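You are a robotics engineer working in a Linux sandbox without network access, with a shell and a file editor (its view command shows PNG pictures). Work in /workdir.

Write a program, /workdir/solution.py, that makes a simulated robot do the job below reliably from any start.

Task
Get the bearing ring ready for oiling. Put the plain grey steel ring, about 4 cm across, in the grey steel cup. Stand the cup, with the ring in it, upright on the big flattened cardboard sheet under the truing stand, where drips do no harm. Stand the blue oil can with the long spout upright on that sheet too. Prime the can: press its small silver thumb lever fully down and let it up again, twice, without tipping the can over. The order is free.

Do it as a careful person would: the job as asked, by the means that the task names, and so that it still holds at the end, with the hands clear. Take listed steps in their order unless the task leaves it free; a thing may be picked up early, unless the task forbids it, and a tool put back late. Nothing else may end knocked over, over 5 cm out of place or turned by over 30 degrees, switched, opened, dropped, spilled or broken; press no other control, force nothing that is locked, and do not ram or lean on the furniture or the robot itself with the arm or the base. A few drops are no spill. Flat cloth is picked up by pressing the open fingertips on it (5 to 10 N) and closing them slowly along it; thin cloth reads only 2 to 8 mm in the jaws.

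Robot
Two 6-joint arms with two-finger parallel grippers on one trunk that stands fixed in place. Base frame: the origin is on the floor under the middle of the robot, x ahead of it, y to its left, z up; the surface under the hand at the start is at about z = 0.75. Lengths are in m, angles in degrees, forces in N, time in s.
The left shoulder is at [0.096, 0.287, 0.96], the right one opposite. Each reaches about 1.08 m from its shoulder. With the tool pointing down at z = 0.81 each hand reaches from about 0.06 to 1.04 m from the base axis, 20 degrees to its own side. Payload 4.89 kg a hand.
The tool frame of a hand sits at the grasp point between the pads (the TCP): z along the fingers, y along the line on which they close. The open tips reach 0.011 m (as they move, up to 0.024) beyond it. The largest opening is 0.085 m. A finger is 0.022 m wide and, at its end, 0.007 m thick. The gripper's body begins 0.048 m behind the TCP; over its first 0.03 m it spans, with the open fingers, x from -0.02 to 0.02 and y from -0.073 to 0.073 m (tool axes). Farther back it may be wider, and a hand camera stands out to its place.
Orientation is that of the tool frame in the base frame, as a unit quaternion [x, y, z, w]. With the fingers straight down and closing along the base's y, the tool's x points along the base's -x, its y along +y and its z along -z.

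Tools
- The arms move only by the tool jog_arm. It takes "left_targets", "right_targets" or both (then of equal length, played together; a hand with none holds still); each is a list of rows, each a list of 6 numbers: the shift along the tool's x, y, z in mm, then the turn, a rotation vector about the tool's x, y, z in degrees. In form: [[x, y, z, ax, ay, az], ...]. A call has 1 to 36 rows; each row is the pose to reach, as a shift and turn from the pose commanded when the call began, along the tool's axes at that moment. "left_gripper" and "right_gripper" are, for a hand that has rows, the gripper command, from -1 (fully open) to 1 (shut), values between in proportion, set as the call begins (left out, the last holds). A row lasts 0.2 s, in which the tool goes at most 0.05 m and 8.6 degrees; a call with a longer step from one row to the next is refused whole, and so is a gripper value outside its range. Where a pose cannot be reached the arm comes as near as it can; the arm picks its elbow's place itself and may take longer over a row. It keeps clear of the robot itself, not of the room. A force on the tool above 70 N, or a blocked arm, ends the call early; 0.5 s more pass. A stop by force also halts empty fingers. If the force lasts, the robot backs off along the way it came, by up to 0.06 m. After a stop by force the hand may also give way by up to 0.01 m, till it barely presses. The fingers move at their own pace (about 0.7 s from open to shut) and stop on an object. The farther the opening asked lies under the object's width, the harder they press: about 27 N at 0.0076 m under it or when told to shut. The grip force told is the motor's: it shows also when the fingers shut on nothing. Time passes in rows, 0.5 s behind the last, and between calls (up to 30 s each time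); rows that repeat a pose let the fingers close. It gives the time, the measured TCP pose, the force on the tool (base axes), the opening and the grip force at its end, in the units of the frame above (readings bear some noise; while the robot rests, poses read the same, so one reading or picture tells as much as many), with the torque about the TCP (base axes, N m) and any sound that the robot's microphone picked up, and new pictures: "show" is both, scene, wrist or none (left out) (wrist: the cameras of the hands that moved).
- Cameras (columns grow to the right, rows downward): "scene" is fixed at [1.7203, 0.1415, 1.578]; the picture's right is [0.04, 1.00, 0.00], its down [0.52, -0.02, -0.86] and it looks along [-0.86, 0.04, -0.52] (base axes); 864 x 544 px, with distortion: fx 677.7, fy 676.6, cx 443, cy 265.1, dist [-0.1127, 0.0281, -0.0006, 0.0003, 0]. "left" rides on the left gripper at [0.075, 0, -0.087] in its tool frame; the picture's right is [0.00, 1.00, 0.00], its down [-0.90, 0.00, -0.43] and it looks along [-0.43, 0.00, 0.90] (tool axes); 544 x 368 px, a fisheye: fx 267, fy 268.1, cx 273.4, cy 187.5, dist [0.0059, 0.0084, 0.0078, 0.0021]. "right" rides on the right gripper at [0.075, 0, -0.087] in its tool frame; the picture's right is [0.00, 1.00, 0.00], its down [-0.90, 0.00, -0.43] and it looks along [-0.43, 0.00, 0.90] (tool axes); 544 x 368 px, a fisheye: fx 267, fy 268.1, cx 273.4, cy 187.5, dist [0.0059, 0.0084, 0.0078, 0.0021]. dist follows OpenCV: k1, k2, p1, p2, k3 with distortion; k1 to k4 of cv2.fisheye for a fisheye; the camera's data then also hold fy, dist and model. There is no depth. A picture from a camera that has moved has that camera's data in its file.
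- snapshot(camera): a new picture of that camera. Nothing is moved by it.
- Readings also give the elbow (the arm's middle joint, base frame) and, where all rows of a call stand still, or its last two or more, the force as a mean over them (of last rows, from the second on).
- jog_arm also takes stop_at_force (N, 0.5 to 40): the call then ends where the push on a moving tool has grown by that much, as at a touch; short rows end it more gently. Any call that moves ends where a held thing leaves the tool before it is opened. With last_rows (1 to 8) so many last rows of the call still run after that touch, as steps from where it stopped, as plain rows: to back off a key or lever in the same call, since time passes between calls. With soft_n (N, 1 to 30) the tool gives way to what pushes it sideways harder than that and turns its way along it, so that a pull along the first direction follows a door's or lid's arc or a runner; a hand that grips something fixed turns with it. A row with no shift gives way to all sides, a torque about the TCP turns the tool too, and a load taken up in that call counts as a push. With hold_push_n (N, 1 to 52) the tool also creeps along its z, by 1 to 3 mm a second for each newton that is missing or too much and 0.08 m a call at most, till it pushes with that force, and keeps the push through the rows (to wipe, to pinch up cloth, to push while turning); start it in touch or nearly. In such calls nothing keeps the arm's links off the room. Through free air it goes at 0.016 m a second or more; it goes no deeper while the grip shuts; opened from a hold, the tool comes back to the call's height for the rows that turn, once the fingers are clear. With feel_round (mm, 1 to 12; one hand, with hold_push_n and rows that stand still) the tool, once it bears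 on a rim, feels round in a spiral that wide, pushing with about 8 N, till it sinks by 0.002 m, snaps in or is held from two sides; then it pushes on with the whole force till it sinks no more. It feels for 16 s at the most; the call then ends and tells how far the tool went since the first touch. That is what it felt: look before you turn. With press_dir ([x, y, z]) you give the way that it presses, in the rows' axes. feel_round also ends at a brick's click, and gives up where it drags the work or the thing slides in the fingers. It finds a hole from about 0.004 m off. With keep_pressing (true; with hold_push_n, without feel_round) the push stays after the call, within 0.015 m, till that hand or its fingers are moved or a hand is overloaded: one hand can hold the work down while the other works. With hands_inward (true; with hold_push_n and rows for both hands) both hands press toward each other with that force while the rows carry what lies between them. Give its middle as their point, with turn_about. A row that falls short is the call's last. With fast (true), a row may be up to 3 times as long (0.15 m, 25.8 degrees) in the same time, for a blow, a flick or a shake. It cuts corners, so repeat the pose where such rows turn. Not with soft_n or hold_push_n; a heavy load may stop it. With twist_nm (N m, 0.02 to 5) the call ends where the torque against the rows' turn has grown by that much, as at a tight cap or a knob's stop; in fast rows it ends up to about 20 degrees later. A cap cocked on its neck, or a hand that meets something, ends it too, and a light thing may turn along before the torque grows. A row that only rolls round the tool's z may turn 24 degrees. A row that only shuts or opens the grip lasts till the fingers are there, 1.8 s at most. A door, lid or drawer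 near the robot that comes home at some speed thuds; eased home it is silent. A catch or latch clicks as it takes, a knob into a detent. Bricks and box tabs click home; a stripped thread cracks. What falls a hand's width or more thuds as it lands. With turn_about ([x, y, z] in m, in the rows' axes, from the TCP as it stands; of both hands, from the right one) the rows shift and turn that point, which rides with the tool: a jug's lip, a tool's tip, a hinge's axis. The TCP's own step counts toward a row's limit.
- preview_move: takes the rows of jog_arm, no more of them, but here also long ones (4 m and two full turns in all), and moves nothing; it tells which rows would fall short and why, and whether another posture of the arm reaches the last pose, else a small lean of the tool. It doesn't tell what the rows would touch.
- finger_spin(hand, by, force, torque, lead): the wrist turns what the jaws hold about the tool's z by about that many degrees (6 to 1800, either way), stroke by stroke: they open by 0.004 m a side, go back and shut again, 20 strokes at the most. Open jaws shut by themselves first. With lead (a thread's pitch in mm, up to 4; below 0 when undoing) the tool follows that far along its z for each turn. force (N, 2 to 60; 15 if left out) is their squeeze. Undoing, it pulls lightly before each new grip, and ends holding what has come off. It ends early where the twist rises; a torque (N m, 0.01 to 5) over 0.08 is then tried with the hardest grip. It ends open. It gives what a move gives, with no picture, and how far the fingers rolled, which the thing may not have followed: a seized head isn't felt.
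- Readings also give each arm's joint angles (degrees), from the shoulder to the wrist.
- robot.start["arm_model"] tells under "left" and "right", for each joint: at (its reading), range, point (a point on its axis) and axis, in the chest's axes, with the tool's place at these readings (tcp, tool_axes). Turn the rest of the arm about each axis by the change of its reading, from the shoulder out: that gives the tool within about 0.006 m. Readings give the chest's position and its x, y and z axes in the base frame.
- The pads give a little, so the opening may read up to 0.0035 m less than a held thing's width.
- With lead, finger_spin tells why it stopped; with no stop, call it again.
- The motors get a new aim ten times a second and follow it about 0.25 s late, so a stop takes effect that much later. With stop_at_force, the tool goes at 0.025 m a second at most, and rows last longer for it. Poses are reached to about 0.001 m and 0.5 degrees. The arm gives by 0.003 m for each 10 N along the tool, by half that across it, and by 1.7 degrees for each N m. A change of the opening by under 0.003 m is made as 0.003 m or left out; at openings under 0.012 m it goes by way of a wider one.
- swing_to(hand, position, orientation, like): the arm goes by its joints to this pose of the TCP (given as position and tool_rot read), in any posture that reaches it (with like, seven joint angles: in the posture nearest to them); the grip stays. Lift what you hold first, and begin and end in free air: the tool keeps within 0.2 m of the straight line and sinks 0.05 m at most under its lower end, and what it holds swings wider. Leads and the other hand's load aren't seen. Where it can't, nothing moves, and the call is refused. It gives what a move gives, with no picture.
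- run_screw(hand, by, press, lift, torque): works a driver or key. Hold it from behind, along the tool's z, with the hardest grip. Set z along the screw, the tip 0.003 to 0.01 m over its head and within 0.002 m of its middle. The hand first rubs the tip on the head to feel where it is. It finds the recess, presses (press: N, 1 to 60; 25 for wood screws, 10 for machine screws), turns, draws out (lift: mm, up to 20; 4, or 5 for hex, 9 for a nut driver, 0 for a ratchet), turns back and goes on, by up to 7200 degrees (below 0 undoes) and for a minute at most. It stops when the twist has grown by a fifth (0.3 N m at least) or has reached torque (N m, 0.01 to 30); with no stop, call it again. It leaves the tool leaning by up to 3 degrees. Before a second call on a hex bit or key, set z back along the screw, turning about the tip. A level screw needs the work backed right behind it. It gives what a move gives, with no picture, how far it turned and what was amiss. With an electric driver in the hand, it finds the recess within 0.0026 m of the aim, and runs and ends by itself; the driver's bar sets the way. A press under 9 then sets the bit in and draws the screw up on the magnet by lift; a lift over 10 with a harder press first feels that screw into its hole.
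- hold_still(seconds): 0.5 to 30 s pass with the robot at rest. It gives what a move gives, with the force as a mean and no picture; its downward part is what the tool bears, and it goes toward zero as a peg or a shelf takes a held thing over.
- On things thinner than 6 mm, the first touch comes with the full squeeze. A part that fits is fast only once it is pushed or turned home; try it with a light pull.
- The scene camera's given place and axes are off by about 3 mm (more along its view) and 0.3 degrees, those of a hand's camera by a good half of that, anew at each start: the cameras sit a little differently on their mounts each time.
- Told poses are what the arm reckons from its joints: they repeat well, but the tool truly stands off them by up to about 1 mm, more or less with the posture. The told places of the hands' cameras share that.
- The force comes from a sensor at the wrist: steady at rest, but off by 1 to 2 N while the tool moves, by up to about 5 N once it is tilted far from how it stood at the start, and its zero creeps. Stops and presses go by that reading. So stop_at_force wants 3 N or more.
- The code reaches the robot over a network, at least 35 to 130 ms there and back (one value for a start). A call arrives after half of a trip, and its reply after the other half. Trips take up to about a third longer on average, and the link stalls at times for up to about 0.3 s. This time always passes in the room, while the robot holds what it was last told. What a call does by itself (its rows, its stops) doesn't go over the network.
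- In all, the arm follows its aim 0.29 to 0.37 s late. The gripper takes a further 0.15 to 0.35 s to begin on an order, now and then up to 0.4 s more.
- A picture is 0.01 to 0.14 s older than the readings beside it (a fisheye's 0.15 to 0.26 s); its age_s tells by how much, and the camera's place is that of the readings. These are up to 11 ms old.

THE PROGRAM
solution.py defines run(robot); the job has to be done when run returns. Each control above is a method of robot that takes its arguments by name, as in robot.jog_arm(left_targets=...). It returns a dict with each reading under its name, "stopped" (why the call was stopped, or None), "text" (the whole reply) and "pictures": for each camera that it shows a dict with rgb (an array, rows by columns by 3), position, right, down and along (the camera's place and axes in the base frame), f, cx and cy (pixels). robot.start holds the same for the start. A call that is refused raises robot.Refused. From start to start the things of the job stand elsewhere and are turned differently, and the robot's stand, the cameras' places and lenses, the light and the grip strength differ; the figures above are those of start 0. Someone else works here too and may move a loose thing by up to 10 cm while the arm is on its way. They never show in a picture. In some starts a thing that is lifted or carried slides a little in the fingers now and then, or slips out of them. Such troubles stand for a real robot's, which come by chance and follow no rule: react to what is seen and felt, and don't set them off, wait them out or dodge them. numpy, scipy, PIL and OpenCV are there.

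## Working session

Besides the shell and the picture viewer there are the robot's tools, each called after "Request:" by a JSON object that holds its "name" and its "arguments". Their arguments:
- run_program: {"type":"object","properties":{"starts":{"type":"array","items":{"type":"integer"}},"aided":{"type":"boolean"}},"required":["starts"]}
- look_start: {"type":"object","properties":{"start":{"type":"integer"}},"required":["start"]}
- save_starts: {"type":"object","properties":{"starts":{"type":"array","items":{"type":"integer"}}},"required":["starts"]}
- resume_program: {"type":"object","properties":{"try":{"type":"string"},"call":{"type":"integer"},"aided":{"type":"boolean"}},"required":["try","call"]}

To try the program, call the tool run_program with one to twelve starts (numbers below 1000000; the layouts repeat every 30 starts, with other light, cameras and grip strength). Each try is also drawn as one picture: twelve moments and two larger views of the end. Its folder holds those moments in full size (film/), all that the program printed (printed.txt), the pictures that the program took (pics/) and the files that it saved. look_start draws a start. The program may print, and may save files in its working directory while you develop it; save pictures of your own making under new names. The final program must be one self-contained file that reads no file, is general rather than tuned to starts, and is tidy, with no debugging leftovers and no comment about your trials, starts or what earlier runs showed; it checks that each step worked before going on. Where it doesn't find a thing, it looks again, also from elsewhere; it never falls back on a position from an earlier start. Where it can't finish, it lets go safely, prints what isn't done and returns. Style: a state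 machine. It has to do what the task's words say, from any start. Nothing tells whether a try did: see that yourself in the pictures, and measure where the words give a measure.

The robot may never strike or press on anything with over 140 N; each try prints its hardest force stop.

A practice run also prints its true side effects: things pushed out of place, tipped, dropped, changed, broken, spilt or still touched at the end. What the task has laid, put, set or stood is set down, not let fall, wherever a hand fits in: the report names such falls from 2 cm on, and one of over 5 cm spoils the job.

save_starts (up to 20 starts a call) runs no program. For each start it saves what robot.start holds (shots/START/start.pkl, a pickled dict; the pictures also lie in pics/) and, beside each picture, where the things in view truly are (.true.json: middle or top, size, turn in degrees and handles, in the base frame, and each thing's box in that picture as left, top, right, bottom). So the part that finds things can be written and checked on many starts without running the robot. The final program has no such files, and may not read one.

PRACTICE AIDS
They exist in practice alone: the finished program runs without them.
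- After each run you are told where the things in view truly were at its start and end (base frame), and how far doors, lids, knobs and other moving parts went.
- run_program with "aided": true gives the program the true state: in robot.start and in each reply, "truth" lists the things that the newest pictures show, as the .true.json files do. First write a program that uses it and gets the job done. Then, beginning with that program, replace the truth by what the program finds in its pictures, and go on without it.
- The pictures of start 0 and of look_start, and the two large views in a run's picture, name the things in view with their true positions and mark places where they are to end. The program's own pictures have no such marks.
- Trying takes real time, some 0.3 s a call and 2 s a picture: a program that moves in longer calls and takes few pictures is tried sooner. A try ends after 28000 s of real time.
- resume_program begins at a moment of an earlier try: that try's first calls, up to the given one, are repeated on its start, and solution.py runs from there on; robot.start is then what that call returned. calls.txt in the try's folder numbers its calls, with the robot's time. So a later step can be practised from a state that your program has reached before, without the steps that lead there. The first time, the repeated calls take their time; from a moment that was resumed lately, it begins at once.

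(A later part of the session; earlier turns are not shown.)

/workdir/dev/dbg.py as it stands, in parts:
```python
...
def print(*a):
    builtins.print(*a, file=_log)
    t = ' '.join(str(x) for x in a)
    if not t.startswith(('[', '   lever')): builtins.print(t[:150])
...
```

```bash
cd /workdir/dev && cat p3_ground.py p4_move.py
```

```text
class Ground:
    """Where the bench and the cardboard sheet lie bare, from pictures that see the bench ahead of the robot."""

    def __init__(self, views, cylinders):
        self.grid = Grid((0.12, -0.7), (1.1, 1.0), 0.004)
        tones = [self._tones(view, cylinders) for view in views]
        bare = np.any([(yellow > -0.08) & (yellow < 0.14) & (warm > -0.14) & (warm < 0.24) & (light > -0.6)
                       for yellow, warm, light in tones], 0)
        for x, y, radius, _, _ in cylinders:
            bare |= norm(self.grid.xy - (x, y)) < radius + 0.05
        self.room = self._depth(ndimage.binary_closing(bare))
        sheet = self._sheet(tones)
        self.sheet_room = self._depth(sheet)
        self.sheet_depth = self._depth(ndimage.binary_fill_holes(sheet))
        roomy = self.grid.xy[self.sheet_room >= 0.07]
        self.front = roomy[:, 0].min(initial=np.inf)
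        self.strip = roomy[roomy[:, 0] < self.front + 0.03]

    def _depth(self, mask):
        """Each cell's distance from the outside of the mask."""
        return ndimage.distance_transform_edt(np.pad(mask, 1))[1:-1, 1:-1] * self.grid.cell

    def _tones(self, view, cylinders):
        """The view's colours on the grid, relative to the bench's; NaN where the cylinders hide the ground."""
        hidden = np.zeros(self.grid.xy.shape[:2], bool)
        for x, y, radius, bottom, top in cylinders:
            for scale in 1 / (1 - np.linspace(bottom, top, 5) / (view.eye[2] - BENCH)):
                hidden |= norm(self.grid.xy - view.eye[:2] - scale * ((x, y) - view.eye[:2])) < scale * radius + 0.012
        plans = [cv2.GaussianBlur(view.sample(channel, above(self.grid.xy, 0.002)), (7, 7), 1.2)
                 for channel in (view.yellow, view.warm, view.light)]
        bench = (np.abs(self.grid.xy - (0.48, view.eye[1])) < (0.07, 0.3)).all(-1) & ~hidden
        return [np.where(hidden, np.nan, plan - np.nanmedian(plan[bench])) for plan in plans]

    def _sheet(self, tones):
        """The sheet is the widest even patch that is yellower than the bench; no view may speak against a cell."""
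        seen, against = np.zeros((2, *self.grid.xy.shape[:2]), bool)
        for yellow, _, light in tones:
            depth = self._depth((yellow > 0.05) & (yellow < 0.17) & (light > -0.35))
            if depth.max() > 0.06:
                tone = np.median(yellow[depth > 0.6 * depth.max()])
                seen |= np.isfinite(yellow)
                against |= (yellow < tone - 0.04) | (yellow > tone + 0.05) | (light < -0.45)
        depth = self._depth(seen & ~against)
        labels, _ = ndimage.label(depth > 0.055)
        core = (labels == labels.flat[depth.argmax()]) & (labels > 0)
        return (depth > 0) & (ndimage.distance_transform_edt(~core) * self.grid.cell < 0.08) & core.any()

    @property
    def has_sheet(self):
        """Whether the strip along the sheet's near edge is long enough for two things side by side."""
        return len(self.strip) > 0 and np.ptp(self.strip[:, 1]) > 0.17

    def on_sheet(self, xy, radius):
        return self.grid.read(self.sheet_depth, xy) >= radius

    def is_short_of_stand(self, xy):
        """Whether a hand there keeps clear of the truing stand and its wheel, which overhang the sheet farther in."""
        return xy[..., 0] < self.front + 0.05

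    def level(self, xy):
        """The height of the ground at a place."""
        return SHEET_THICKNESS if self.on_sheet(xy, self.grid.cell) else 0.0

    def sheet_spots(self, asides, room):
        """The nearest places on the strip that have that much room, at distances to the left of its middle."""
        cells = self.strip[self.grid.read(self.sheet_room, self.strip) >= room]
        lanes = (cells[np.abs(cells[:, 1] - self.strip[:, 1].mean() - aside) < self.grid.cell] for aside in asides)
        return [lane[0] for lane in lanes if len(lane)]

    def bench_spots(self):
        """Bare places on the bench between the two arms."""
        spots = (np.array(xy) for xy in itertools.product((0.43, 0.36), (0.0, 0.1, -0.1, 0.2)))
        return [xy for xy in spots if self.grid.read(self.room, xy) > 0.06]


# ---------------------------------------------------------------- moving
# A pose is (x, y, height, yaw, tilt, lean). At zero angles the fingers point down and the camera is on the robot's side.

FINGERS_DOWN = Rotation.from_euler("y", 180.0, degrees=True)
WIDEST = 0.085
HOVER = 0.23
TOUCH_FORCE = 4.0
# The longest shift and turn in one row.
BRISK, LADEN, FEELING = (0.035, 7.0), (0.01, 4.0), (0.003, 2.0)


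def upright(xy, height, yaw=0.0):
    return np.array([*xy, height, yaw, 0.0, 0.0])


def at_height(pose, height):
    return np.array([*pose[:2], height, *pose[3:]])


def orientation(poses):
    return Rotation.from_euler("ZYX", poses[..., 3:], degrees=True) * FINGERS_DOWN


def steps_between(start, end, length, pace):
    """Evenly spaced points after the start up to the end, as many as the pace asks for."""
    count = max(1, math.ceil(length / pace[0]), math.ceil(norm(end[3:] - start[3:]) / pace[1]))
    return np.linspace(start, end, count + 1)[1:]


class Arm:
    """One arm with its gripper and its camera."""
    WRIST_OFFSET, ROWS_PER_CALL = 0.133, 20

    def __init__(self, robot, side):
        self.robot, self.side, self.reply = robot, side, robot.start
        self.sign = 1.0 if side == "left" else -1.0
        self.base = np.add(robot.start["chest position"], robot.start["arm_model"][side]["point"][0])[:2]
        self.parking = upright((0.36, 0.29 * self.sign), 0.67)

    def read(self, name):
        return self.reply[f"{self.side}_{name}"]

    @property
    def pose(self):
        angles = (Rotation.from_quat(self.read("tool_rot")) * FINGERS_DOWN.inv()).as_euler("ZYX", degrees=True)
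        return np.array([*np.subtract(self.read("position"), (0.0, 0.0, BENCH)), *angles])

    def is_at(self, pose):
        here = self.pose
        return norm(here[:3] - pose[:3]) < 0.008 and norm(wrap(here[3:] - pose[3:])) < 3.0

    def facing(self, xy):
        """The yaw at which the wrist is in the middle of its range."""
        out = xy - self.base
        return bearing(out) + self.sign * np.degrees(np.arcsin(np.minimum(self.WRIST_OFFSET / norm(out), 1.0)))

    def unwound(self, pose):
        """The same pose, with its yaw counted the way that the wrist can turn."""
        facing = self.facing(pose[:2])
        return np.array([*pose[:3], facing + wrap(pose[3] - facing), *pose[4:]])

    def slack(self, poses):
        """How far inside the arm's reach unwound poses lie; a degree of the wrist counts as 2 mm."""
        radius = np.sqrt(np.maximum(norm(poses[..., :2] - self.base) ** 2 - self.WRIST_OFFSET ** 2, 0.0))
        stretch = np.hypot(radius - 0.1, poses[..., 2] + 0.032)
        wrist = np.abs(poses[..., 3] - self.facing(poses[..., :2]))
        return np.minimum.reduce([radius - 0.21, 0.812 - stretch, (168.0 - wrist) * 0.002])

    def way_to(self, pose, pace):
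        """The poses that lead there, swinging round the arm's base."""
        ends = np.array([self.unwound(self.pose), self.unwound(pose)])
        out = ends[:, :2] - self.base
        ends[:, 0], ends[:, 1] = norm(out), bearing(out)
        length = norm((ends[1, :3] - ends[0, :3]) * (1.0, math.radians(ends[:, 0].max()), 1.0))
        way = steps_between(*ends, length, pace)
        way[:, :2] = self.base + way[:, :1] * unit(way[:, 1])
        return way

    def rows(self, poses):
        to_tool = orientation(self.pose).inv()
        shifts = to_tool.apply(poses[:, :3] - self.pose[:3]) * 1000.0
        return np.hstack([shifts, (to_tool * orientation(poses)).as_rotvec(degrees=True)]).tolist()

    def jog(self, rows, **options):
        self.reply = self.robot.jog_arm(**{f"{self.side}_targets": rows}, **options)
        return not self.reply["stopped"]

    def follow(self, poses, **options):
        """Go through the poses and come to rest. False if the arm was stopped or fell short."""
        for first in range(0, len(poses), self.ROWS_PER_CALL):
            part = poses[first:first + self.ROWS_PER_CALL]
            if not (self.jog(self.rows(np.vstack([part, part[-1], part[-1]])), **options) and self.is_at(part[-1])):
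                return False
        return True

    def move(self, pose, pace=BRISK):
        return self.follow(self.way_to(pose, pace))

    def feel(self, pose):
        """Move slowly and stop at a touch. True if the way was free."""
        return self.follow(self.way_to(pose, FEELING), stop_at_force=TOUCH_FORCE)

    def rise(self):
        """Go straight up till the fingers clear everything that stands on the bench."""
        return self.pose[2] > HOVER - 0.005 or self.move(at_height(self.pose, HOVER), (0.02, BRISK[1]))

    def travel(self, pose):
        """Go over the things to a pose at or above the hovering height."""
        return self.rise() and self.move(pose)

    def park(self):
        return self.is_at(self.parking) or self.travel(self.parking)

    def can_follow(self, poses):
        """Whether the robot reckons that the arm can travel to the first pose and go through the others."""
        way = np.vstack([self.way_to(poses[0], (0.2, 45.0)), poses[1:]])
        return "fall short" not in self.robot.preview_move(**{f"{self.side}_targets": self.rows(way)})["text"]

    def set_opening(self, opening):
        self.jog([[0.0] * 6] * 5, **{f"{self.side}_gripper": 1.0 - 2.0 * opening / WIDEST})

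    def push(self, depth, rows):
        """Shift the aim along the fingers, however far the tool lags behind it, and tell the upward force then."""
        self.jog([[0.0, 0.0, 1000.0 * depth * min(row / rows, 1.0), 0.0, 0.0, 0.0] for row in range(1, rows + 3)])
        return self.reply.get(f"{self.side}_mean force", self.read("wrist_force"))[2]

    def look(self):
        return View(self.robot.snapshot(camera=self.side)["pictures"][self.side], self.read("width") > 0.08)


# ---------------------------------------------------------------- planning

@dataclass(frozen=True)
class Grip:
    """How a thing is taken from above and carried; heights are those of the TCP."""
    height: float           # while the thing stands on the bench
    look_from: float        # for the last look before taking it
    carry_at: float
    opening: float          # on the way down
    release: float          # opening that lets go
    holds: tuple            # least and greatest width read with the thing in the jaws
    twists: tuple           # yaws of the hand that will do, from the thing's heading
    aside: float = 0.0      # of the TCP from the thing's axis
    lean: float = 0.0

    def pose(self, xy, yaw, height):
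        """The hand's poses for one or many places of the thing's axis."""
        rest = np.stack(np.broadcast_arrays(height, yaw, 0.0, self.lean), -1)
        return np.concatenate([xy + self.aside * unit(yaw + 90.0), rest], -1)

    def hand(self):
        """The fingers, their links, the body, the wrist and the camera as cylinders about the TCP."""
        half = self.opening / 2
        pairs = ((half + 0.007, 0.013, -0.024), (half + 0.018, 0.02, 0.012), (0.05, 0.025, 0.045))
        return np.array([(0, side * aside, radius, bottom, 1) for aside, radius, bottom in pairs for side in (-1, 1)]
                        + [(0, 0, 0.055, 0.075, 1), (-0.075, 0, 0.035, 0.065, 1)])


ANY_YAW = tuple(range(-180, 180, 20))
GRIPS = {
    # Round the neck, with the camera on the lever's side.
    "can": Grip(0.111, 0.195, 0.131, WIDEST, WIDEST, (0.028, 0.039), (0, -8, 8, -16, 16)),
    # Across the outside, with the very fingertips, high enough to pass the cup's rim.
    "ring": Grip(0.024, 0.08, 0.105, 0.055, 0.042, (0.027, 0.038), ANY_YAW),
    # By the wall, leaning as the wall does.
    "cup": Grip(0.056, 0.14, 0.076, 0.036, 0.03, (0.001, 0.013), ANY_YAW, aside=0.046, lean=-7.0),
}


@dataclass(frozen=True)
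class Plan:
    """Which arm takes a thing, at what yaw from the thing's heading, and where it brings it."""
    arm: Arm
    twist: float
    goal: np.ndarray

    @property
    def goal_yaw(self):
        """Near the sheet the camera has to stay on the robot's side, away from the truing stand."""
        return float(np.clip(self.twist, -20.0, 20.0))


class Planner:
    """Finds a grip and a low way round the other things for one thing."""
    LEAST_GAP, EASY_GAP = 0.008, 0.045

    def __init__(self, name, thing, obstacles, ground):
        self.shape, self.grip = SHAPES[name], GRIPS[name]
        self.thing, self.obstacles, self.ground = thing, obstacles, ground

    def pick(self, plan, height=None):
        """The pose in which the hand takes the thing, or the same at another height."""
        height = self.grip.height + self.ground.level(self.thing.xy) if height is None else height
        return plan.arm.unwound(self.grip.pose(self.thing.xy, self.thing.heading + plan.twist, height))

    def place(self, plan, height):
        return plan.arm.unwound(self.grip.pose(plan.goal, plan.goal_yaw, height))

    def judge(self, plan, poses):
        """For poses of the laden hand: the gap to the other things, and how ill each pose suits; inf if it can't be."""
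        xy, height, yaw = poses[..., :2], poses[..., 2], poses[..., 3]
        axis = xy - self.grip.aside * unit(yaw + 90.0)
        load = placed(self.shape, axis, yaw - plan.twist, height - self.grip.height)
        hand = placed(self.grip.hand(), xy, yaw, height)
        gap = clearance(np.concatenate([load, hand], -2), self.obstacles)
        slack = plan.arm.slack(poses)
        cramped = sum(np.maximum(parts[..., 2] + 0.01 - self.ground.grid.read(self.ground.room, parts[..., :2]), 0.0)
                      .max(-1) for parts in (load, hand))
        cost = 2 * np.maximum(self.EASY_GAP - gap, 0.0) + np.maximum(0.04 - slack, 0.0) + 0.5 * cramped
        return gap, np.where((slack > 0) & self.ground.is_short_of_stand(xy), cost, np.inf)

    def plans(self, arms, goals):
        """The plans whose two ends are free and in reach, the best first; earlier arms and goals are preferred."""
        ranked = []
        for (a, arm), twist, (g, goal) in itertools.product(enumerate(arms), self.grip.twists, enumerate(goals)):
            plan = Plan(arm, twist, goal)
            ends = np.array([self.pick(plan), self.place(plan, self.grip.carry_at)])
            gap, cost = self.judge(plan, ends)
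            turn = abs(ends[1, 3] - ends[0, 3]) + 2 * abs(plan.goal_yaw)
            if gap.min() > self.LEAST_GAP and np.isfinite(cost).all():
                ranked.append((cost.sum() + 0.0001 * turn + 0.01 * a + 0.008 * g, plan))
        return [plan for _, plan in sorted(ranked, key=lambda entry: entry[0])]

    def route(self, plan):
        """The best carry in two straight legs that never go toward the bench's edge, as poses; None if none is free."""
        start, end = self.pick(plan, self.grip.carry_at), self.place(plan, self.grip.carry_at)
        shifts = np.arange(-0.25, 0.26, 0.05)
        corners = np.array([(start + end) / 2 + (x, y, 0, share * (end[3] - start[3]), 0, 0)
                            for x, y, share in itertools.product(shifts, shifts, (0.0, -0.5, 0.5))])
        corners = corners[corners[:, 0] > min(start[0], end[0]) - 0.005]
        gap, cost = self.judge(plan, np.concatenate([np.linspace(start, corners, 20), np.linspace(corners, end, 20)]))
        length = norm(corners[:, :2] - start[:2]) + norm(corners[:, :2] - end[:2])
        total = np.where(gap.min(0) > 0.5 * self.LEAST_GAP, length + 10 * cost.mean(0) + 3 * cost.max(0), np.inf)
        if not np.isfinite(total.min()):
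            return None
        points = (start, corners[total.argmin()], end)
        return np.vstack([steps_between(a, b, norm(b[:2] - a[:2]), LADEN) for a, b in zip(points, points[1:])])

    def is_workable(self, plan):
        """Whether there is a route, and the robot reckons that the arm can go all the way."""
        route = self.route(plan)
        if route is None:
            return False
        samples = route[np.linspace(0, len(route) - 1, 12).astype(int)]
        return plan.arm.can_follow(np.array([self.pick(plan, HOVER), self.pick(plan), *samples,
                                             self.place(plan, self.grip.height), self.place(plan, HOVER)]))
```

```bash
cd /workdir/dev && cat p5_job.py; cat dbg.py
```

```text
# ---------------------------------------------------------------- the job

class State(Enum):
    SURVEY = auto()
    CHOOSE = auto()
    PLAN = auto()
    AIM = auto()
    GRASP = auto()
    CARRY = auto()
    ALIGN = auto()
    SET_DOWN = auto()
    LET_GO = auto()
    CHECK = auto()
    AIM_AT_LEVER = auto()
    PRESS = auto()
    INSPECT = auto()
    FINISH = auto()
    END = auto()


STEPS = {
    "can": "stand the oil can on the sheet",
    "prime": "press the oil can's lever twice",
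    "ring": "put the ring in the cup",
    "cup": "stand the cup on the sheet",
}
PRESSES = 2
MOST_SETBACKS = 10
# Rounds of places to look from, as (arm, x, y, height, tilt); each new survey takes the next round.
VANTAGES = (
    (("right", 0.45, -0.10, 0.40, -20), ("right", 0.42, -0.10, 0.40, 12),
     ("left", 0.45, 0.36, 0.40, -20), ("left", 0.42, 0.36, 0.40, 12)),
    (("right", 0.42, -0.25, 0.36, 5), ("right", 0.42, 0.02, 0.36, 5),
     ("left", 0.42, 0.25, 0.36, 5), ("left", 0.42, 0.50, 0.36, 5)),
    (("right", 0.50, -0.15, 0.45, -10), ("right", 0.36, 0.10, 0.32, 10),
     ("left", 0.50, 0.10, 0.45, -10), ("left", 0.50, 0.45, 0.45, -10)),
)
# Places along the sheet's near edge, to the left of its bare middle, in order of preference; and the room needed.
SPOTS = {"can": ((-0.06, -0.03, -0.09), 0.08), "cup": ((0.10, 0.12, 0.07, -0.06, -0.09), 0.07)}
# Heights of the TCP over the can's foot with the shut fingers on the lever's pad, and the most force it is given.
LEVER_CLEAR, LEVER_UP, LEVER_DOWN, LEVER_FORCE = 0.162, 0.153, 0.1355, 62.0
# Height of the TCP at which the finger links meet the cup's rim, with the ring close over the cup's floor.
RING_IN_CUP = 0.04


class Job:
    """The state machine: each state is the method of that name, which returns the next state."""

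    def __init__(self, robot):
        self.robot = robot
        self.arms = {side: Arm(robot, side) for side in ("left", "right")}
        self.arm = self.arms["left"]
        self.things, self.ground = {}, None
        self.vantages = itertools.cycle(VANTAGES)
        self.step, self.chosen, self.holding = "can", None, False
        self.presses, self.inspected = 0, False
        self.setbacks, self.postponed = Counter(), Counter()

    def run(self):
        state = State.SURVEY
        while state is not State.END:
            try:
                state = getattr(self, state.name.lower())()
            except self.robot.Refused as refusal:
                self.setback(f"the robot refused a call ({refusal})")
                state = State.END if state is State.FINISH else State.FINISH
        for step in self.undone():
            print("Not done:", STEPS[step])
        if not self.undone():
            print("The ring is in the cup, the cup and the oil can stand on the sheet, and the can is primed.")

    # ---- what is known

    def stands_on_sheet(self, name):
        return (name in self.things and self.ground is not None
                and self.ground.on_sheet(self.things[name].xy, SHAPES[name][0, 2] + 0.005))

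    def is_over_cup(self, xy, margin=0.0):
        return "cup" in self.things and norm(xy - self.things["cup"].xy) < CUP_FOOT + margin

    def ring_is_in_cup(self):
        return "ring" in self.things and self.is_over_cup(self.things["ring"].xy)

    def undone(self):
        done = {"can": self.stands_on_sheet("can"), "prime": self.presses >= PRESSES,
                "ring": self.ring_is_in_cup(), "cup": self.stands_on_sheet("cup")}
        return [step for step in STEPS if not done[step]]

    def cylinders(self, names):
        return np.vstack([np.empty((0, 5))] + [placed(SHAPES[name], thing.xy, thing.heading)
                                               for name, thing in self.things.items() if name in names])

    def planner(self):
        load = {"cup", "ring"} if self.step == "cup" and self.ring_is_in_cup() else {self.step}
        return Planner(self.step, self.things[self.step], self.cylinders(set(SHAPES) - load), self.ground)

    def has_hold(self):
        least, most = GRIPS[self.step].holds
        return least < self.arm.read("width") < most

    def note(self, name, thing):
        if thing:
            self.things[name] = thing
        else:
            self.things.pop(name, None)

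    def setback(self, reason, weight=1):
        print(f"While trying to {STEPS[self.step]}: {reason}.")
        self.setbacks[self.step] += weight

    # ---- ways of looking and reaching

    def use(self, arm):
        """Work with this arm, the other one being out of the way."""
        self.arm = arm
        for other in self.arms.values():
            if other is not arm:
                other.park()

    def observe(self, name, xy):
        """Look for the thing about a place and note where it is; a ring in the cup is noted along with the cup."""
        view, had_ring = self.arm.look(), self.ring_is_in_cup()
        thing = FINDERS[name](view, around(xy, 0.14))
        self.note(name, thing)
        if name == "cup" and not self.holding:
            ring = thing and find_ring_in_cup(view, thing, self.ground.level(thing.xy))
            if ring or had_ring:
                self.note("ring", ring)
        return thing

    def visit(self, name):
        """Look at a known thing from straight above, with an arm that reaches it easily."""
        thing = self.things[name]
        pose = upright(thing.xy, HOVER, thing.heading)
        self.use(max(self.arms.values(), key=lambda arm: min(arm.slack(arm.unwound(pose)), 0.03)
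                     + 0.001 * (arm is self.arm)))
        self.arm.travel(pose)
        return self.observe(name, thing.xy)

    def reach_for_can(self, pick):
        """Go down past the spout in stages, since a finger on it would tip the can before the touch is felt."""
        for height in (0.16, 0.125):
            if not self.arm.feel(at_height(pick, height)):
                return False
            if not any(norm(body.xy - pick[:2]) < 0.012 for body in can_bodies(self.arm.look(), around(pick[:2], 0.03))):
                return False
        return self.arm.feel(pick)

    def reach_for_ring(self, pick):
        """The fingertips reach farther as they shut, so their height is taken from a touch on the ground."""
        touched = not self.arm.feel(at_height(pick, pick[2] - 0.012)) and self.arm.pose[2] < pick[2]
        return touched and self.arm.move(at_height(pick, self.arm.pose[2] + 0.0045), FEELING)

    # ---- states

    def survey(self):
        """Look over the bench from several places for whatever is missing."""
        views = []
        for side, x, y, height, tilt in next(self.vantages):
            self.use(self.arms[side])
            self.arm.travel(np.array([x, y, height, 0.0, tilt, 0.0]))
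            views.append(self.arm.look())
        for name in set(FINDERS) - set(self.things):
            sightings = [(FINDERS[name](view, BENCH_AREA), view.eye[:2]) for view in views]
            ranked = [(thing.quality / (1 + norm(thing.xy - eye)), thing) for thing, eye in sightings if thing]
            self.note(name, max(ranked, key=lambda entry: entry[0], default=(0, None))[1])
        if self.ground is None:
            ground = Ground(views, self.cylinders(SHAPES))
            self.ground = ground if ground.has_sheet else None
        if self.ground and "cup" in self.things and "ring" not in self.things:
            self.visit("cup")
        return State.CHOOSE

    def choose(self):
        """Take up the first step that is still open, after a survey if something that it needs is missing."""
        steps = [step for step in self.undone() if self.setbacks[step] < MOST_SETBACKS
                 and (step != "prime" or self.stands_on_sheet("can"))]
        if not steps:
            return State.FINISH if self.inspected or self.undone() else State.INSPECT
        self.step, self.inspected = min(steps, key=self.postponed.__getitem__), False
        needed = ["can", "cup"] + ["ring"] * (self.step == "ring")
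        missing = [name for name in needed if name not in self.things] + ["sheet"] * (self.ground is None)
        if missing:
            self.setback(f"the {missing[0]} has to be looked for again", 2)
            given_up = self.setbacks[self.step] >= MOST_SETBACKS and missing != ["ring"]
            return State.FINISH if given_up else State.SURVEY
        return State.AIM_AT_LEVER if self.step == "prime" else State.PLAN

    def plan(self):
        """Choose arm, grip and goal. Where no arm can do it all, one brings the thing to where the other reaches."""
        planner = self.planner()
        goals = [self.things["cup"].xy] if self.step == "ring" else self.ground.sheet_spots(*SPOTS[self.step])
        relays = [xy for xy in self.ground.bench_spots() if norm(xy - planner.thing.xy) > 0.12]
        arms = sorted(self.arms.values(), key=lambda arm: arm is not self.arm)
        for places in (goals, relays):
            for plan in planner.plans(arms, places)[:40]:
                self.use(plan.arm)
                if planner.is_workable(plan):
                    self.chosen = plan
                    return State.AIM
        self.setback("there is no free way", 2)
        self.postponed[self.step] += 1
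        return State.CHOOSE

    def aim(self):
        """Come down over the thing, making sure on the way that it is where it was seen."""
        for go, height in ((self.arm.travel, HOVER), (self.arm.feel, GRIPS[self.step].look_from)):
            before = self.things[self.step]
            if not go(self.planner().pick(self.chosen, height)):
                self.setback("the arm did not get over it")
                return State.CHOOSE
            thing = self.observe(self.step, before.xy)
            if not thing or norm(thing.xy - before.xy) > 0.015 or abs(wrap(thing.heading - before.heading)) > 6.0:
                self.setback("it is not where it was seen before")
                return State.CHOOSE
        return State.GRASP

    def grasp(self):
        """Feel the way down, shut the fingers and check their width."""
        arm, grip, pick = self.arm, GRIPS[self.step], self.planner().pick(self.chosen)
        reach = {"can": self.reach_for_can, "ring": self.reach_for_ring, "cup": arm.feel}[self.step]
        arm.set_opening(grip.opening)
        if not (arm.move(at_height(pick, grip.look_from)) and reach(pick)):
            self.setback("on the way down it was not where it should be")
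            return State.LET_GO
        arm.set_opening(0.0)
        if not self.has_hold():
            self.setback("the fingers did not get hold of it")
            return State.LET_GO
        self.holding = True
        return State.CARRY

    def carry(self):
        """Lift the thing no more than needed and bring it over its goal."""
        planner = self.planner()
        route = planner.route(self.chosen)
        lifted = route is not None and self.arm.move(planner.pick(self.chosen, planner.grip.carry_at), LADEN)
        arrived = lifted and self.has_hold() and self.arm.follow(route)
        if not self.has_hold():
            self.setback("it slipped out of the fingers")
            return State.LET_GO
        if not arrived:
            self.setback("the carry was cut short")
        return State.ALIGN if self.step == "ring" and self.is_over_cup(self.arm.pose[:2], 0.03) else State.SET_DOWN

    def align(self):
        """Look at the cup with the ring in hand and bring the ring over its middle; failing that, bring it back."""
        arm, height, yaw = self.arm, GRIPS["ring"].carry_at, self.chosen.goal_yaw
        expected, cup = self.things["cup"].xy, None
        for ahead in (0.04, -0.04, 0.12):
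            pose = upright(expected + ahead * unit(yaw), height, yaw)
            if not cup and self.has_hold() and self.ground.is_short_of_stand(pose[:2]) and arm.move(pose, LADEN):
                cup = self.observe("cup", expected)
        if cup and norm(cup.xy - expected) > 0.015 and self.setbacks["ring"] < MOST_SETBACKS:
            self.setback("the cup is not where it was seen before")
            return State.ALIGN
        if not (cup and arm.move(upright(cup.xy, height, yaw), LADEN)) and self.has_hold():
            self.setback("the cup is out of sight or out of reach")
            arm.move(self.planner().pick(self.chosen, height), LADEN)
        if not self.has_hold():
            self.setback("it slipped out of the fingers")
            return State.LET_GO
        return State.SET_DOWN

    def set_down(self):
        """Lower the thing till it, or the hand on the cup's rim, is felt to bear."""
        arm, start = self.arm, self.arm.pose
        arm.feel(at_height(start, GRIPS[self.step].height - 0.008))
        if self.step == "ring" and self.has_hold():
            if arm.pose[2] > RING_IN_CUP + 0.012 and "cup" in self.things and self.setbacks["ring"] < MOST_SETBACKS:
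                self.setback("the hand did not go into the cup")
                arm.move(start, LADEN)
                return State.ALIGN
            # The finger links spread as they open, so they are taken off the rim first.
            arm.move(at_height(arm.pose, arm.pose[2] + 0.0015), FEELING)
        return State.LET_GO

    def let_go(self):
        """Open the fingers where they are and draw them straight up."""
        self.arm.set_opening(max(GRIPS[self.step].release, self.arm.read("width")))
        self.holding = False
        self.arm.rise()
        self.arm.set_opening(WIDEST)
        return State.CHECK

    def check(self):
        """See where the thing is now."""
        pose = self.arm.pose
        xy = pose[:2] - GRIPS[self.step].aside * unit(pose[3] + 90.0)
        self.arm.travel(upright(xy, HOVER, pose[3]))
        if self.step == "ring" and self.is_over_cup(xy, 0.06):
            self.observe("cup", xy)
        if not (self.step == "ring" and self.ring_is_in_cup()):
            self.observe(self.step, xy)
        if self.step in self.undone():
            self.setbacks[self.step] += 0.5
        return State.CHOOSE

    def aim_at_lever(self):
        """Look at the can from close above and bring the shut fingers over the lever's pad."""
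        before = self.things["can"]
        can = self.visit("can")
        if not can or norm(can.xy - before.xy) > 0.025 or not self.stands_on_sheet("can"):
            self.setback("the can is not where it was seen before")
            return State.CHOOSE
        over_pad = upright(can.xy - PAD_BEHIND * unit(can.heading), HOVER, can.heading)
        self.arm.set_opening(0.0)
        if self.arm.move(over_pad) and self.arm.feel(at_height(over_pad, SHEET_THICKNESS + LEVER_CLEAR)):
            return State.PRESS
        self.setback("the fingers did not get to the lever")
        self.arm.rise()
        self.arm.set_opening(WIDEST)
        return State.CHOOSE

    def press(self):
        """Ease the lever down till it stands against its stop, then let it up and feel that it follows."""
        arm, stride = self.arm, 0.003
        unloaded, pushed = arm.push(0.0, 2), 0.0
        height, force, at_stop, astray = LEVER_CLEAR, 0.0, False, False
        while not (at_stop or astray):
            last_height, last_force = height, force
            force = arm.push(stride, 8 if height < LEVER_DOWN + 0.005 else 2) - unloaded
            height, pushed = arm.pose[2] - SHEET_THICKNESS, pushed + stride
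            print("   lever %.4f %.1f" % (height, force))
            at_stop = height < LEVER_DOWN + 0.005 and last_height - height < 0.3 * stride and force > last_force + 4.0
            missed = height < LEVER_DOWN - 0.007 or (height < LEVER_UP - 0.007 and force < 1.5)
            astray = missed or force > LEVER_FORCE or pushed > 0.07 or arm.reply["stopped"]
        followed = False
        for _ in range(math.ceil(pushed / (2 * stride))):
            force = arm.push(-2 * stride, 3) - unloaded
            print("   lever up %.4f %.1f" % (arm.pose[2] - SHEET_THICKNESS, force))
            followed = followed or (arm.pose[2] - SHEET_THICKNESS > LEVER_UP - 0.008 and force > 1.5)
        arm.rise()
        arm.set_opening(WIDEST)
        if not at_stop:
            self.setback("the lever's stop was not felt", 3)
        elif not followed:
            self.setback("the lever did not come up again", MOST_SETBACKS)
        else:
            self.presses += 1
        return State.CHOOSE

    def inspect(self):
        """A last look at the cup with the ring and at the can."""
        self.visit("cup")
        self.visit("can")
        self.inspected = True
        return State.CHOOSE

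    def finish(self):
        """Put down whatever is still held and take both hands away."""
        if self.holding:
            self.arm.feel(at_height(self.arm.pose, GRIPS[self.step].height - 0.008))
            self.let_go()
        for arm in self.arms.values():
            arm.park()
        return State.END


def run(robot):
    Job(robot).run()


# ---- development trace
def _trace():
    def wrapped(name):
        f = getattr(Job, name)
        def g(self):
            r = f(self)
            th = ' '.join('%s(%.3f %.3f q%.2f%s)' % (k, *t.xy, t.quality, ' h%.0f' % t.heading if k == 'can' else '') for k, t in self.things.items())
            print('[%5.0f] %-9s %-5s %s w%.4f %s | %s' % (self.arm.reply['t'], name, self.step, self.arm.side[0], self.arm.read('width'), np.round(self.arm.pose[:4], 4).tolist(), th))
            return r
        setattr(Job, name, g)
    for s in State:
        if s is not State.END and s is not State.CHOOSE: wrapped(s.name.lower())
    jog = Arm.jog
    def j(self, rows, **o):
        r = jog(self, rows, **o)
        s = self.reply['stopped']
        if (s and 'as much as was asked' not in s) or 'out of reach' in self.reply['text']: print('   STOP', s, self.reply['text'][:200] if not s else '')
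        if 'sound' in self.reply['text'] or 'heard' in self.reply['text']: print('   SOUND', [l for l in self.reply['text'].split('\n') if 'sound' in l or 'heard' in l])
        return r
    Arm.jog = j
    cf = Arm.can_follow
    def c(self, poses):
        r = cf(self, poses)
        if not r: print('   preview refused', self.side, np.round(poses[1], 3).tolist())
        return r
    Arm.can_follow = c
_cb = can_bodies
def can_bodies(view, area):
    r = _cb(view, area)
    if norm(area[1]-area[0]) < 0.1: print('[ body', [(np.round((b.xy-area.mean(0))*1e3,1).tolist(), round(b.quality,2)) for b in r][:1])
    return r
_trace()


import builtins, io
_log = io.StringIO()
def print(*a):
    builtins.print(*a, file=_log)
    t = ' '.join(str(x) for x in a)
    if not t.startswith(('[', '   lever')): builtins.print(t[:150])
_run = run
def run(robot):
    try: _run(robot)
    finally: open('trace.txt', 'w').write(_log.getvalue())
```

```bash
cd /workdir/runs; ls | tail -30; for d in 012_start55* 012_start59*; do echo == $d; grep -v '   lever' $d/trace.txt | cut -c1-200; done; grep -h '\[ body' 012_*/trace.txt
```

```text
007_start32
007_start33
007_start34
007_start35
007_start36
007_start37
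007_start38
007_start39
007_start40
007_start41
008_start0
009_start0
010_start42
010_start43
011_start44
011_start45
011_start46
011_start47
011_start48
011_start49
011_start50
011_start51
012_start52
012_start53
012_start54
012_start55
012_start56
012_start57
012_start58
012_start59
== 012_start55
[   16] survey    can   l w0.0851 [0.4205, 0.3599, 0.4003, 0.1044] | cup(0.460 0.143 q1.00) can(0.345 -0.160 q0.89 h-168) ring(0.506 0.519 q0.24)
[   16] plan      can   l w0.0851 [0.4205, 0.3599, 0.4003, 0.1044] | cup(0.460 0.143 q1.00) can(0.345 -0.160 q0.89 h-168) ring(0.506 0.519 q0.24)
[   29] aim       can   l w0.0851 [0.3473, -0.1577, 0.1946, -167.2565] | cup(0.460 0.143 q1.00) can(0.348 -0.158 q0.92 h-168) ring(0.506 0.519 q0.24)
[ body [([0.3, -0.3], 0.92)]
[ body [([-0.1, -0.2], 0.84)]
[   44] grasp     can   l w0.0340 [0.3478, -0.1584, 0.1114, -167.5978] | cup(0.460 0.143 q1.00) can(0.348 -0.158 q0.92 h-168) ring(0.506 0.519 q0.24)
[   63] carry     can   l w0.0340 [0.6833, 0.1233, 0.1317, 0.1145] | cup(0.460 0.143 q1.00) can(0.348 -0.158 q0.92 h-168) ring(0.506 0.519 q0.24)
[   65] set_down  can   l w0.0340 [0.6834, 0.1236, 0.1185, 0.0] | cup(0.460 0.143 q1.00) can(0.348 -0.158 q0.92 h-168) ring(0.506 0.519 q0.24)
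[   71] let_go    can   l w0.0851 [0.6838, 0.1236, 0.2303, 0.0] | cup(0.460 0.143 q1.00) can(0.348 -0.158 q0.92 h-168) ring(0.506 0.519 q0.24)
[   73] check     can   l w0.0851 [0.6836, 0.1237, 0.23, 0.0] | cup(0.460 0.143 q1.00) can(0.688 0.124 q0.94 h-4) ring(0.506 0.519 q0.24)
[   85] aim_at_lever prime l w0.0000 [0.63, 0.1273, 0.1664, -3.4367] | cup(0.460 0.143 q1.00) can(0.688 0.124 q0.94 h-4) ring(0.506 0.519 q0.24)
[  128] press     prime l w0.0851 [0.6296, 0.1274, 0.2297, -3.5512] | cup(0.460 0.143 q1.00) can(0.688 0.124 q0.94 h-4) ring(0.506 0.519 q0.24)
[  140] aim_at_lever prime l w0.0000 [0.6339, 0.1262, 0.1658, -3.5512] | cup(0.460 0.143 q1.00) can(0.692 0.123 q0.94 h-4) ring(0.506 0.519 q0.24)
   SOUND ['heard: thud']
[  184] press     prime l w0.0851 [0.6338, 0.1264, 0.2298, -3.4367] | cup(0.460 0.143 q1.00) can(0.692 0.123 q0.94 h-4) ring(0.506 0.519 q0.24)
[  184] plan      ring  l w0.0851 [0.6338, 0.1264, 0.2298, -3.4367] | cup(0.460 0.143 q1.00) can(0.692 0.123 q0.94 h-4) ring(0.506 0.519 q0.24)
[  202] aim       ring  l w0.0851 [0.5045, 0.5206, 0.0795, 0.3438] | cup(0.460 0.143 q1.00) can(0.692 0.123 q0.94 h-4) ring(0.504 0.521 q0.22)
While trying to put the ring in the cup: the fingers did not get hold of it.
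[  216] grasp     ring  l w0.0000 [0.5034, 0.5208, 0.024, 0.3438] | cup(0.460 0.143 q1.00) can(0.692 0.123 q0.94 h-4) ring(0.504 0.521 q0.22)
[  224] let_go    ring  l w0.0851 [0.5034, 0.521, 0.2303, 0.3438] | cup(0.460 0.143 q1.00) can(0.692 0.123 q0.94 h-4) ring(0.504 0.521 q0.22)
[  225] check     ring  l w0.0851 [0.5034, 0.521, 0.2303, 0.3438] | cup(0.460 0.143 q1.00) can(0.692 0.123 q0.94 h-4) ring(0.456 0.546 q0.23)
[  225] plan      ring  l w0.0851 [0.5034, 0.521, 0.2303, 0.3438] | cup(0.460 0.143 q1.00) can(0.692 0.123 q0.94 h-4) ring(0.456 0.546 q0.23)
[  240] aim       ring  l w0.0851 [0.4548, 0.5462, 0.0802, 0.2292] | cup(0.460 0.143 q1.00) can(0.692 0.123 q0.94 h-4) ring(0.454 0.546 q0.27)
[  254] grasp     ring  l w0.0340 [0.4547, 0.5469, 0.0243, 0.2292] | cup(0.460 0.143 q1.00) can(0.692 0.123 q0.94 h-4) ring(0.454 0.546 q0.27)
[  269] carry     ring  l w0.0340 [0.4597, 0.1423, 0.1051, -0.3438] | cup(0.460 0.143 q1.00) can(0.692 0.123 q0.94 h-4) ring(0.454 0.546 q0.27)
[  273] align     ring  l w0.0340 [0.4615, 0.1418, 0.1058, -0.2292] | cup(0.461 0.142 q1.00) can(0.692 0.123 q0.94 h-4) ring(0.454 0.546 q0.27)
[  281] set_down  ring  l w0.0340 [0.4615, 0.142, 0.0405, -0.2292] | cup(0.461 0.142 q1.00) can(0.692 0.123 q0.94 h-4) ring(0.454 0.546 q0.27)
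[  289] let_go    ring  l w0.0851 [0.4611, 0.1422, 0.2295, -0.2292] | cup(0.461 0.142 q1.00) can(0.692 0.123 q0.94 h-4) ring(0.454 0.546 q0.27)
[  290] check     ring  l w0.0851 [0.4609, 0.1419, 0.2306, -0.2292] | cup(0.461 0.141 q1.00) can(0.692 0.123 q0.94 h-4) ring(0.462 0.141 q0.34)
[  290] plan      cup   l w0.0851 [0.4609, 0.1419, 0.2306, -0.2292] | cup(0.461 0.141 q1.00) can(0.692 0.123 q0.94 h-4) ring(0.462 0.141 q0.34)
[  300] aim       cup   l w0.0851 [0.4602, 0.1878, 0.1402, 0.1009] | cup(0.460 0.142 q1.00) can(0.692 0.123 q0.94 h-4) ring(0.462 0.141 q0.45)
[  314] grasp     cup   l w0.0053 [0.4602, 0.1874, 0.0566, 0.2148] | cup(0.460 0.142 q1.00) can(0.692 0.123 q0.94 h-4) ring(0.462 0.141 q0.45)
[  324] carry     cup   l w0.0053 [0.6844, 0.3305, 0.0763, -0.2357] | cup(0.460 0.142 q1.00) can(0.692 0.123 q0.94 h-4) ring(0.462 0.141 q0.45)
[  326] set_down  cup   l w0.0053 [0.6847, 0.3307, 0.0601, -0.236] | cup(0.460 0.142 q1.00) can(0.692 0.123 q0.94 h-4) ring(0.462 0.141 q0.45)
[  334] let_go    cup   l w0.0851 [0.6842, 0.3296, 0.2303, -0.236] | cup(0.460 0.142 q1.00) can(0.692 0.123 q0.94 h-4) ring(0.462 0.141 q0.45)
[  335] check     cup   l w0.0851 [0.684, 0.2828, 0.2294, -0.2294] | cup(0.685 0.285 q1.00) can(0.692 0.123 q0.94 h-4) ring(0.685 0.285 q0.38)
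[  339] inspect   cup   l w0.0851 [0.6924, 0.1235, 0.2303, -2.9787] | cup(0.685 0.285 q1.00) can(0.696 0.122 q0.94 h-4) ring(0.686 0.285 q0.37)
[  344] finish    cup   l w0.0851 [0.3598, 0.2928, 0.6688, -0.2291] | cup(0.685 0.285 q1.00) can(0.696 0.122 q0.94 h-4) ring(0.686 0.285 q0.37)
The ring is in the cup, the cup and the oil can stand on the sheet, and the can is primed.
== 012_start59
[   16] survey    can   l w0.0851 [0.4202, 0.3599, 0.4006, 0.141] | ring(0.506 -0.022 q0.14) cup(0.582 0.096 q1.00) can(0.477 -0.247 q0.95 h-65)
[   16] plan      can   l w0.0851 [0.4202, 0.3599, 0.4006, 0.141] | ring(0.506 -0.022 q0.14) cup(0.582 0.096 q1.00) can(0.477 -0.247 q0.95 h-65)
[   29] aim       can   l w0.0851 [0.4791, -0.2461, 0.1946, -64.1079] | ring(0.506 -0.022 q0.14) cup(0.582 0.096 q1.00) can(0.479 -0.246 q0.94 h-64)
[ body [([0.0, 0.4], 0.94)]
[ body [([0.3, 0.0], 0.94)]
[   44] grasp     can   l w0.0338 [0.4792, -0.2458, 0.1115, -64.5823] | ring(0.506 -0.022 q0.14) cup(0.582 0.096 q1.00) can(0.479 -0.246 q0.94 h-64)
[   58] carry     can   l w0.0338 [0.8359, 0.0323, 0.1308, -0.116] | ring(0.506 -0.022 q0.14) cup(0.582 0.096 q1.00) can(0.479 -0.246 q0.94 h-64)
[   60] set_down  can   l w0.0338 [0.8363, 0.0325, 0.1154, -0.116] | ring(0.506 -0.022 q0.14) cup(0.582 0.096 q1.00) can(0.479 -0.246 q0.94 h-64)
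[   66] let_go    can   l w0.0851 [0.8358, 0.032, 0.2298, -0.1146] | ring(0.506 -0.022 q0.14) cup(0.582 0.096 q1.00) can(0.479 -0.246 q0.94 h-64)
[   68] check     can   l w0.0851 [0.8357, 0.032, 0.2297, -0.1145] | ring(0.506 -0.022 q0.14) cup(0.582 0.096 q1.00) can(0.838 0.032 q0.94 h-0)
[   80] aim_at_lever prime l w0.0000 [0.7799, 0.0325, 0.1654, -0.573] | ring(0.506 -0.022 q0.14) cup(0.582 0.096 q1.00) can(0.838 0.032 q0.94 h-0)
   SOUND ['heard: thud']
[  123] press     prime l w0.0847 [0.7797, 0.0322, 0.2299, -0.5719] | ring(0.506 -0.022 q0.14) cup(0.582 0.096 q1.00) can(0.838 0.032 q0.94 h-0)
[  135] aim_at_lever prime l w0.0000 [0.7808, 0.0316, 0.1657, -0.1146] | ring(0.506 -0.022 q0.14) cup(0.582 0.096 q1.00) can(0.839 0.031 q0.94 h-0)
   SOUND ['heard: thud']
[  177] press     prime l w0.0851 [0.7813, 0.0319, 0.23, -0.115] | ring(0.506 -0.022 q0.14) cup(0.582 0.096 q1.00) can(0.839 0.031 q0.94 h-0)
[  177] plan      ring  l w0.0851 [0.7813, 0.0319, 0.23, -0.115] | ring(0.506 -0.022 q0.14) cup(0.582 0.096 q1.00) can(0.839 0.031 q0.94 h-0)
[  193] aim       ring  l w0.0851 [0.5094, -0.0215, 0.0798, 20.2815] | ring(0.510 -0.022 q0.24) cup(0.582 0.096 q1.00) can(0.839 0.031 q0.94 h-0)
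[  207] grasp     ring  l w0.0323 [0.5096, -0.0219, 0.0248, 19.923] | ring(0.510 -0.022 q0.24) cup(0.582 0.096 q1.00) can(0.839 0.031 q0.94 h-0)
   STOP stopped in row 6 (left hand): the held thing left the tool; the commanded pose is now the measured one 
While trying to put the ring in the cup: it slipped out of the fingers.
[  209] carry     ring  l w0.0000 [0.5086, -0.0214, 0.0719, 19.9225] | ring(0.510 -0.022 q0.24) cup(0.582 0.096 q1.00) can(0.839 0.031 q0.94 h-0)
[  216] let_go    ring  l w0.0851 [0.5087, -0.0214, 0.2297, 19.9225] | ring(0.510 -0.022 q0.24) cup(0.582 0.096 q1.00) can(0.839 0.031 q0.94 h-0)
[  217] check     ring  l w0.0851 [0.5088, -0.0213, 0.2298, 19.9232] | ring(0.514 -0.024 q0.20) cup(0.582 0.096 q1.00) can(0.839 0.031 q0.94 h-0)
[  217] plan      ring  l w0.0851 [0.5088, -0.0213, 0.2298, 19.9232] | ring(0.514 -0.024 q0.20) cup(0.582 0.096 q1.00) can(0.839 0.031 q0.94 h-0)
[  232] aim       ring  l w0.0851 [0.5138, -0.0251, 0.0798, 19.9232] | ring(0.514 -0.024 q0.25) cup(0.582 0.096 q1.00) can(0.839 0.031 q0.94 h-0)
[  246] grasp     ring  l w0.0323 [0.5142, -0.0235, 0.0248, 20.0358] | ring(0.514 -0.024 q0.25) cup(0.582 0.096 q1.00) can(0.839 0.031 q0.94 h-0)
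   STOP stopped in row 6 (left hand): the held thing left the tool; the commanded pose is now the measured one 
While trying to put the ring in the cup: it slipped out of the fingers.
[  248] carry     ring  l w0.0000 [0.5142, -0.0237, 0.0691, 20.036] | ring(0.514 -0.024 q0.25) cup(0.582 0.096 q1.00) can(0.839 0.031 q0.94 h-0)
[  255] let_go    ring  l w0.0851 [0.514, -0.0234, 0.2296, 20.0358] | ring(0.514 -0.024 q0.25) cup(0.582 0.096 q1.00) can(0.839 0.031 q0.94 h-0)
[  257] check     ring  l w0.0851 [0.514, -0.0234, 0.2296, 20.0358] | ring(0.517 -0.027 q0.19) cup(0.582 0.096 q1.00) can(0.839 0.031 q0.94 h-0)
[  257] plan      ring  l w0.0851 [0.514, -0.0234, 0.2296, 20.0358] | ring(0.517 -0.027 q0.19) cup(0.582 0.096 q1.00) can(0.839 0.031 q0.94 h-0)
[  272] aim       ring  l w0.0851 [0.5172, -0.0276, 0.0798, 20.0358] | ring(0.516 -0.027 q0.25) cup(0.582 0.096 q1.00) can(0.839 0.031 q0.94 h-0)
[  286] grasp     ring  l w0.0323 [0.5165, -0.0268, 0.0243, 19.6974] | ring(0.516 -0.027 q0.25) cup(0.582 0.096 q1.00) can(0.839 0.031 q0.94 h-0)
[  293] carry     ring  l w0.0323 [0.5816, 0.0946, 0.1043, 19.8103] | ring(0.516 -0.027 q0.25) cup(0.582 0.096 q1.00) can(0.839 0.031 q0.94 h-0)
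[  297] align     ring  l w0.0323 [0.5869, 0.0966, 0.1051, 20.1488] | ring(0.516 -0.027 q0.25) cup(0.587 0.097 q1.00) can(0.839 0.031 q0.94 h-0)
[  305] set_down  ring  l w0.0323 [0.5869, 0.0963, 0.041, 20.036] | ring(0.516 -0.027 q0.25) cup(0.587 0.097 q1.00) can(0.839 0.031 q0.94 h-0)
[  312] let_go    ring  l w0.0851 [0.5868, 0.0967, 0.2303, 20.036] | ring(0.516 -0.027 q0.25) cup(0.587 0.097 q1.00) can(0.839 0.031 q0.94 h-0)
[  313] check     ring  l w0.0851 [0.5867, 0.0966, 0.2291, 20.1485] | ring(0.587 0.094 q0.23) cup(0.587 0.096 q1.00) can(0.839 0.031 q0.94 h-0)
[  313] plan      cup   l w0.0851 [0.5867, 0.0966, 0.2291, 20.1485] | ring(0.587 0.094 q0.23) cup(0.587 0.096 q1.00) can(0.839 0.031 q0.94 h-0)
[  324] aim       cup   l w0.0851 [0.5852, 0.1428, 0.1399, -0.1217] | ring(0.588 0.093 q0.40) cup(0.586 0.096 q1.00) can(0.839 0.031 q0.94 h-0)
[  338] grasp     cup   l w0.0034 [0.5868, 0.1424, 0.0563, 0.3431] | ring(0.588 0.093 q0.40) cup(0.586 0.096 q1.00) can(0.839 0.031 q0.94 h-0)
[  348] carry     cup   l w0.0034 [0.8322, 0.239, 0.0759, 0.2498] | ring(0.588 0.093 q0.40) cup(0.586 0.096 q1.00) can(0.839 0.031 q0.94 h-0)
[  350] set_down  cup   l w0.0034 [0.8326, 0.239, 0.0603, 0.2504] | ring(0.588 0.093 q0.40) cup(0.586 0.096 q1.00) can(0.839 0.031 q0.94 h-0)
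[  358] let_go    cup   l w0.0847 [0.8327, 0.2383, 0.2299, 0.2504] | ring(0.588 0.093 q0.40) cup(0.586 0.096 q1.00) can(0.839 0.031 q0.94 h-0)
[  359] check     cup   l w0.0847 [0.8327, 0.1916, 0.2299, 0.344] | ring(0.833 0.192 q0.28) cup(0.834 0.193 q1.00) can(0.839 0.031 q0.94 h-0)
[  363] inspect   cup   l w0.0847 [0.8389, 0.0312, 0.2307, -0.2296] | ring(0.833 0.192 q0.26) cup(0.834 0.193 q1.00) can(0.840 0.031 q0.94 h-0)
[  369] finish    cup   l w0.0847 [0.3599, 0.2894, 0.6696, -0.2294] | ring(0.833 0.192 q0.26) cup(0.834 0.193 q1.00) can(0.840 0.031 q0.94 h-0)
The ring is in the cup, the cup and the oil can stand on the sheet, and the can is primed.
[ body [([-0.0, -0.7], 0.92)]
[ body [([-0.5, -1.7], 0.83)]
[ body [([0.1, 0.3], 0.94)]
[ body [([0.9, 0.5], 0.92)]
[ body [([0.7, 0.2], 0.92)]
[ body [([1.7, 0.5], 0.88)]
[ body [([0.3, -0.3], 0.92)]
[ body [([-0.1, -0.2], 0.84)]
[ body [([-0.2, -0.2], 0.94)]
[ body [([-0.4, 0.0], 0.85)]
[ body [([-0.0, 0.1], 0.94)]
[ body [([0.1, -0.5], 0.9)]
[ body [([0.1, -0.1], 0.94)]
[ body [([0.2, -0.5], 0.88)]
[ body [([0.0, 0.4], 0.94)]
[ body [([0.3, 0.0], 0.94)]
```

```bash
cd /workdir; ls shots | sort -n | tr '\n' ' '; python - <<'E'
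import pickle,glob,json
for s in range(0,30):
    try: d=pickle.load(open(f'shots/{s}/start.pkl','rb'))
    except Exception as e: print(s,'-'); continue
    t={}
    for f in glob.glob(f'shots/{s}/pics/*scene*.true.json'):
        j=json.load(open(f))
        j=j if isinstance(j,list) else j.get('things',j)
        for o in j:
            t[o.get('name')]=o
    def g(k):
        for n,o in t.items():
            if k in n:
                p=o.get('middle') or o.get('top'); return '%s(%.2f %.2f)'%(k,p[0],p[1])
        return k+'?'
    print(s,[round(x,4) for x in d['left_position']], g('oil can'), g('cup'), g('bearing'), g('cardboard'))
E
```

```text
0 1 2 3 4 5 6 7 8 9 10 11 12 13 14 15 16 17 18 19 20 21 22 23 24 25 26 27 28 29 Traceback (most recent call last):
  File "<stdin>", line 16, in <module>
  File "<stdin>", line 14, in g
TypeError: 'NoneType' object is not subscriptable
```

```bash
cd /workdir; ls shots/0/pics; python - <<'E'
import json
j=json.load(open('shots/0/pics/000_scene.true.json'))
print(type(j)); print(json.dumps(j)[:1500])
E
cat dev/data.py | head -40
```

```text
000_left.json
000_left.png
000_left.true.json
000_right.json
000_right.png
000_right.true.json
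000_scene.json
000_scene.png
000_scene.true.json
<class 'dict'>
{"time_s": 0.0, "things": [{"name": "bearing ring", "centre": [0.369, 0.136, 0.753], "size": [0.035, 0.035, 0.007], "yaw": -54.0, "tilt": 0, "foot_top_z": [0.75, 0.757], "box": [408, 265, 423, 276]}, {"name": "steel soaking cup", "centre": [0.506, 0.212, 0.78], "size": [0.096, 0.094, 0.06], "yaw": 117.0, "tilt": 0, "foot_top_z": [0.75, 0.81], "box": [428, 269, 473, 315]}, {"name": "flattened carton", "centre": [0.934, 0.377, 0.752], "size": [1.058, 0.559, 0.004], "yaw": -90.0, "tilt": 0, "foot_top_z": [0.75, 0.754], "box": [353, 340, 897, 558]}, {"name": "oil can", "centre": [0.469, 0.022, 0.837], "size": [0.197, 0.078, 0.174], "yaw": -25.0, "tilt": 0, "foot_top_z": [0.75, 0.924], "box": [334, 238, 385, 301]}, {"name": "oil can thumb lever", "centre": [0.414, 0.047, 0.873], "handles": [[0.402, 0.053, 0.879]], "moves": "turns", "axis": [-0.42, -0.91, 0.0], "pivot": [0.448, 0.031, 0.86], "now": -0.0, "shut_open": [0.0, 22.0], "box": [364, 228, 381, 249]}, {"name": "right feeler screw", "centre": [0.853, 0.375, 1.021], "handles": [[0.853, 0.373, 1.021]], "moves": "turns", "axis": [0.06, 1.0, 0.05], "pivot": [0.854, 0.401, 1.023], "now": -0.0, "shut_open": [2160.0, -1440.0], "box": [564, 275, 584, 289]}, {"name": "left feeler screw", "centre": [0.858, 0.469, 1.026], "handles": [[0.858, 0.471, 1.026]], "moves": "turns", "axis": [-0.06, -1.0, -0.05], "pivot": [0.857, 0.443, 1.025], "now": 0.0, "shut_open": [2160.0, -1440.0], "box": [615, 272, 635, 287]}, {"name": "spoke nipple", "c
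import pickle, glob, numpy as np
def truth(T):
    can=T['oil can']; a=np.radians(can['yaw']); e=np.array([np.cos(a),np.sin(a)])
    return dict(can=np.array(can['centre'][:2])-0.016*e, yaw=can['yaw'], cup=np.array(T['steel soaking cup']['centre'][:2]), ring=np.array(T['bearing ring']['centre'][:2]), sheet=np.array(T['flattened carton']['centre'][:2]))
def runs():
    for s in range(30,42):
        L=pickle.load(open(f'/workdir/runs/007_start{s}/log.pkl','rb'))
        yield s,L,truth(L[0]['T'])
```

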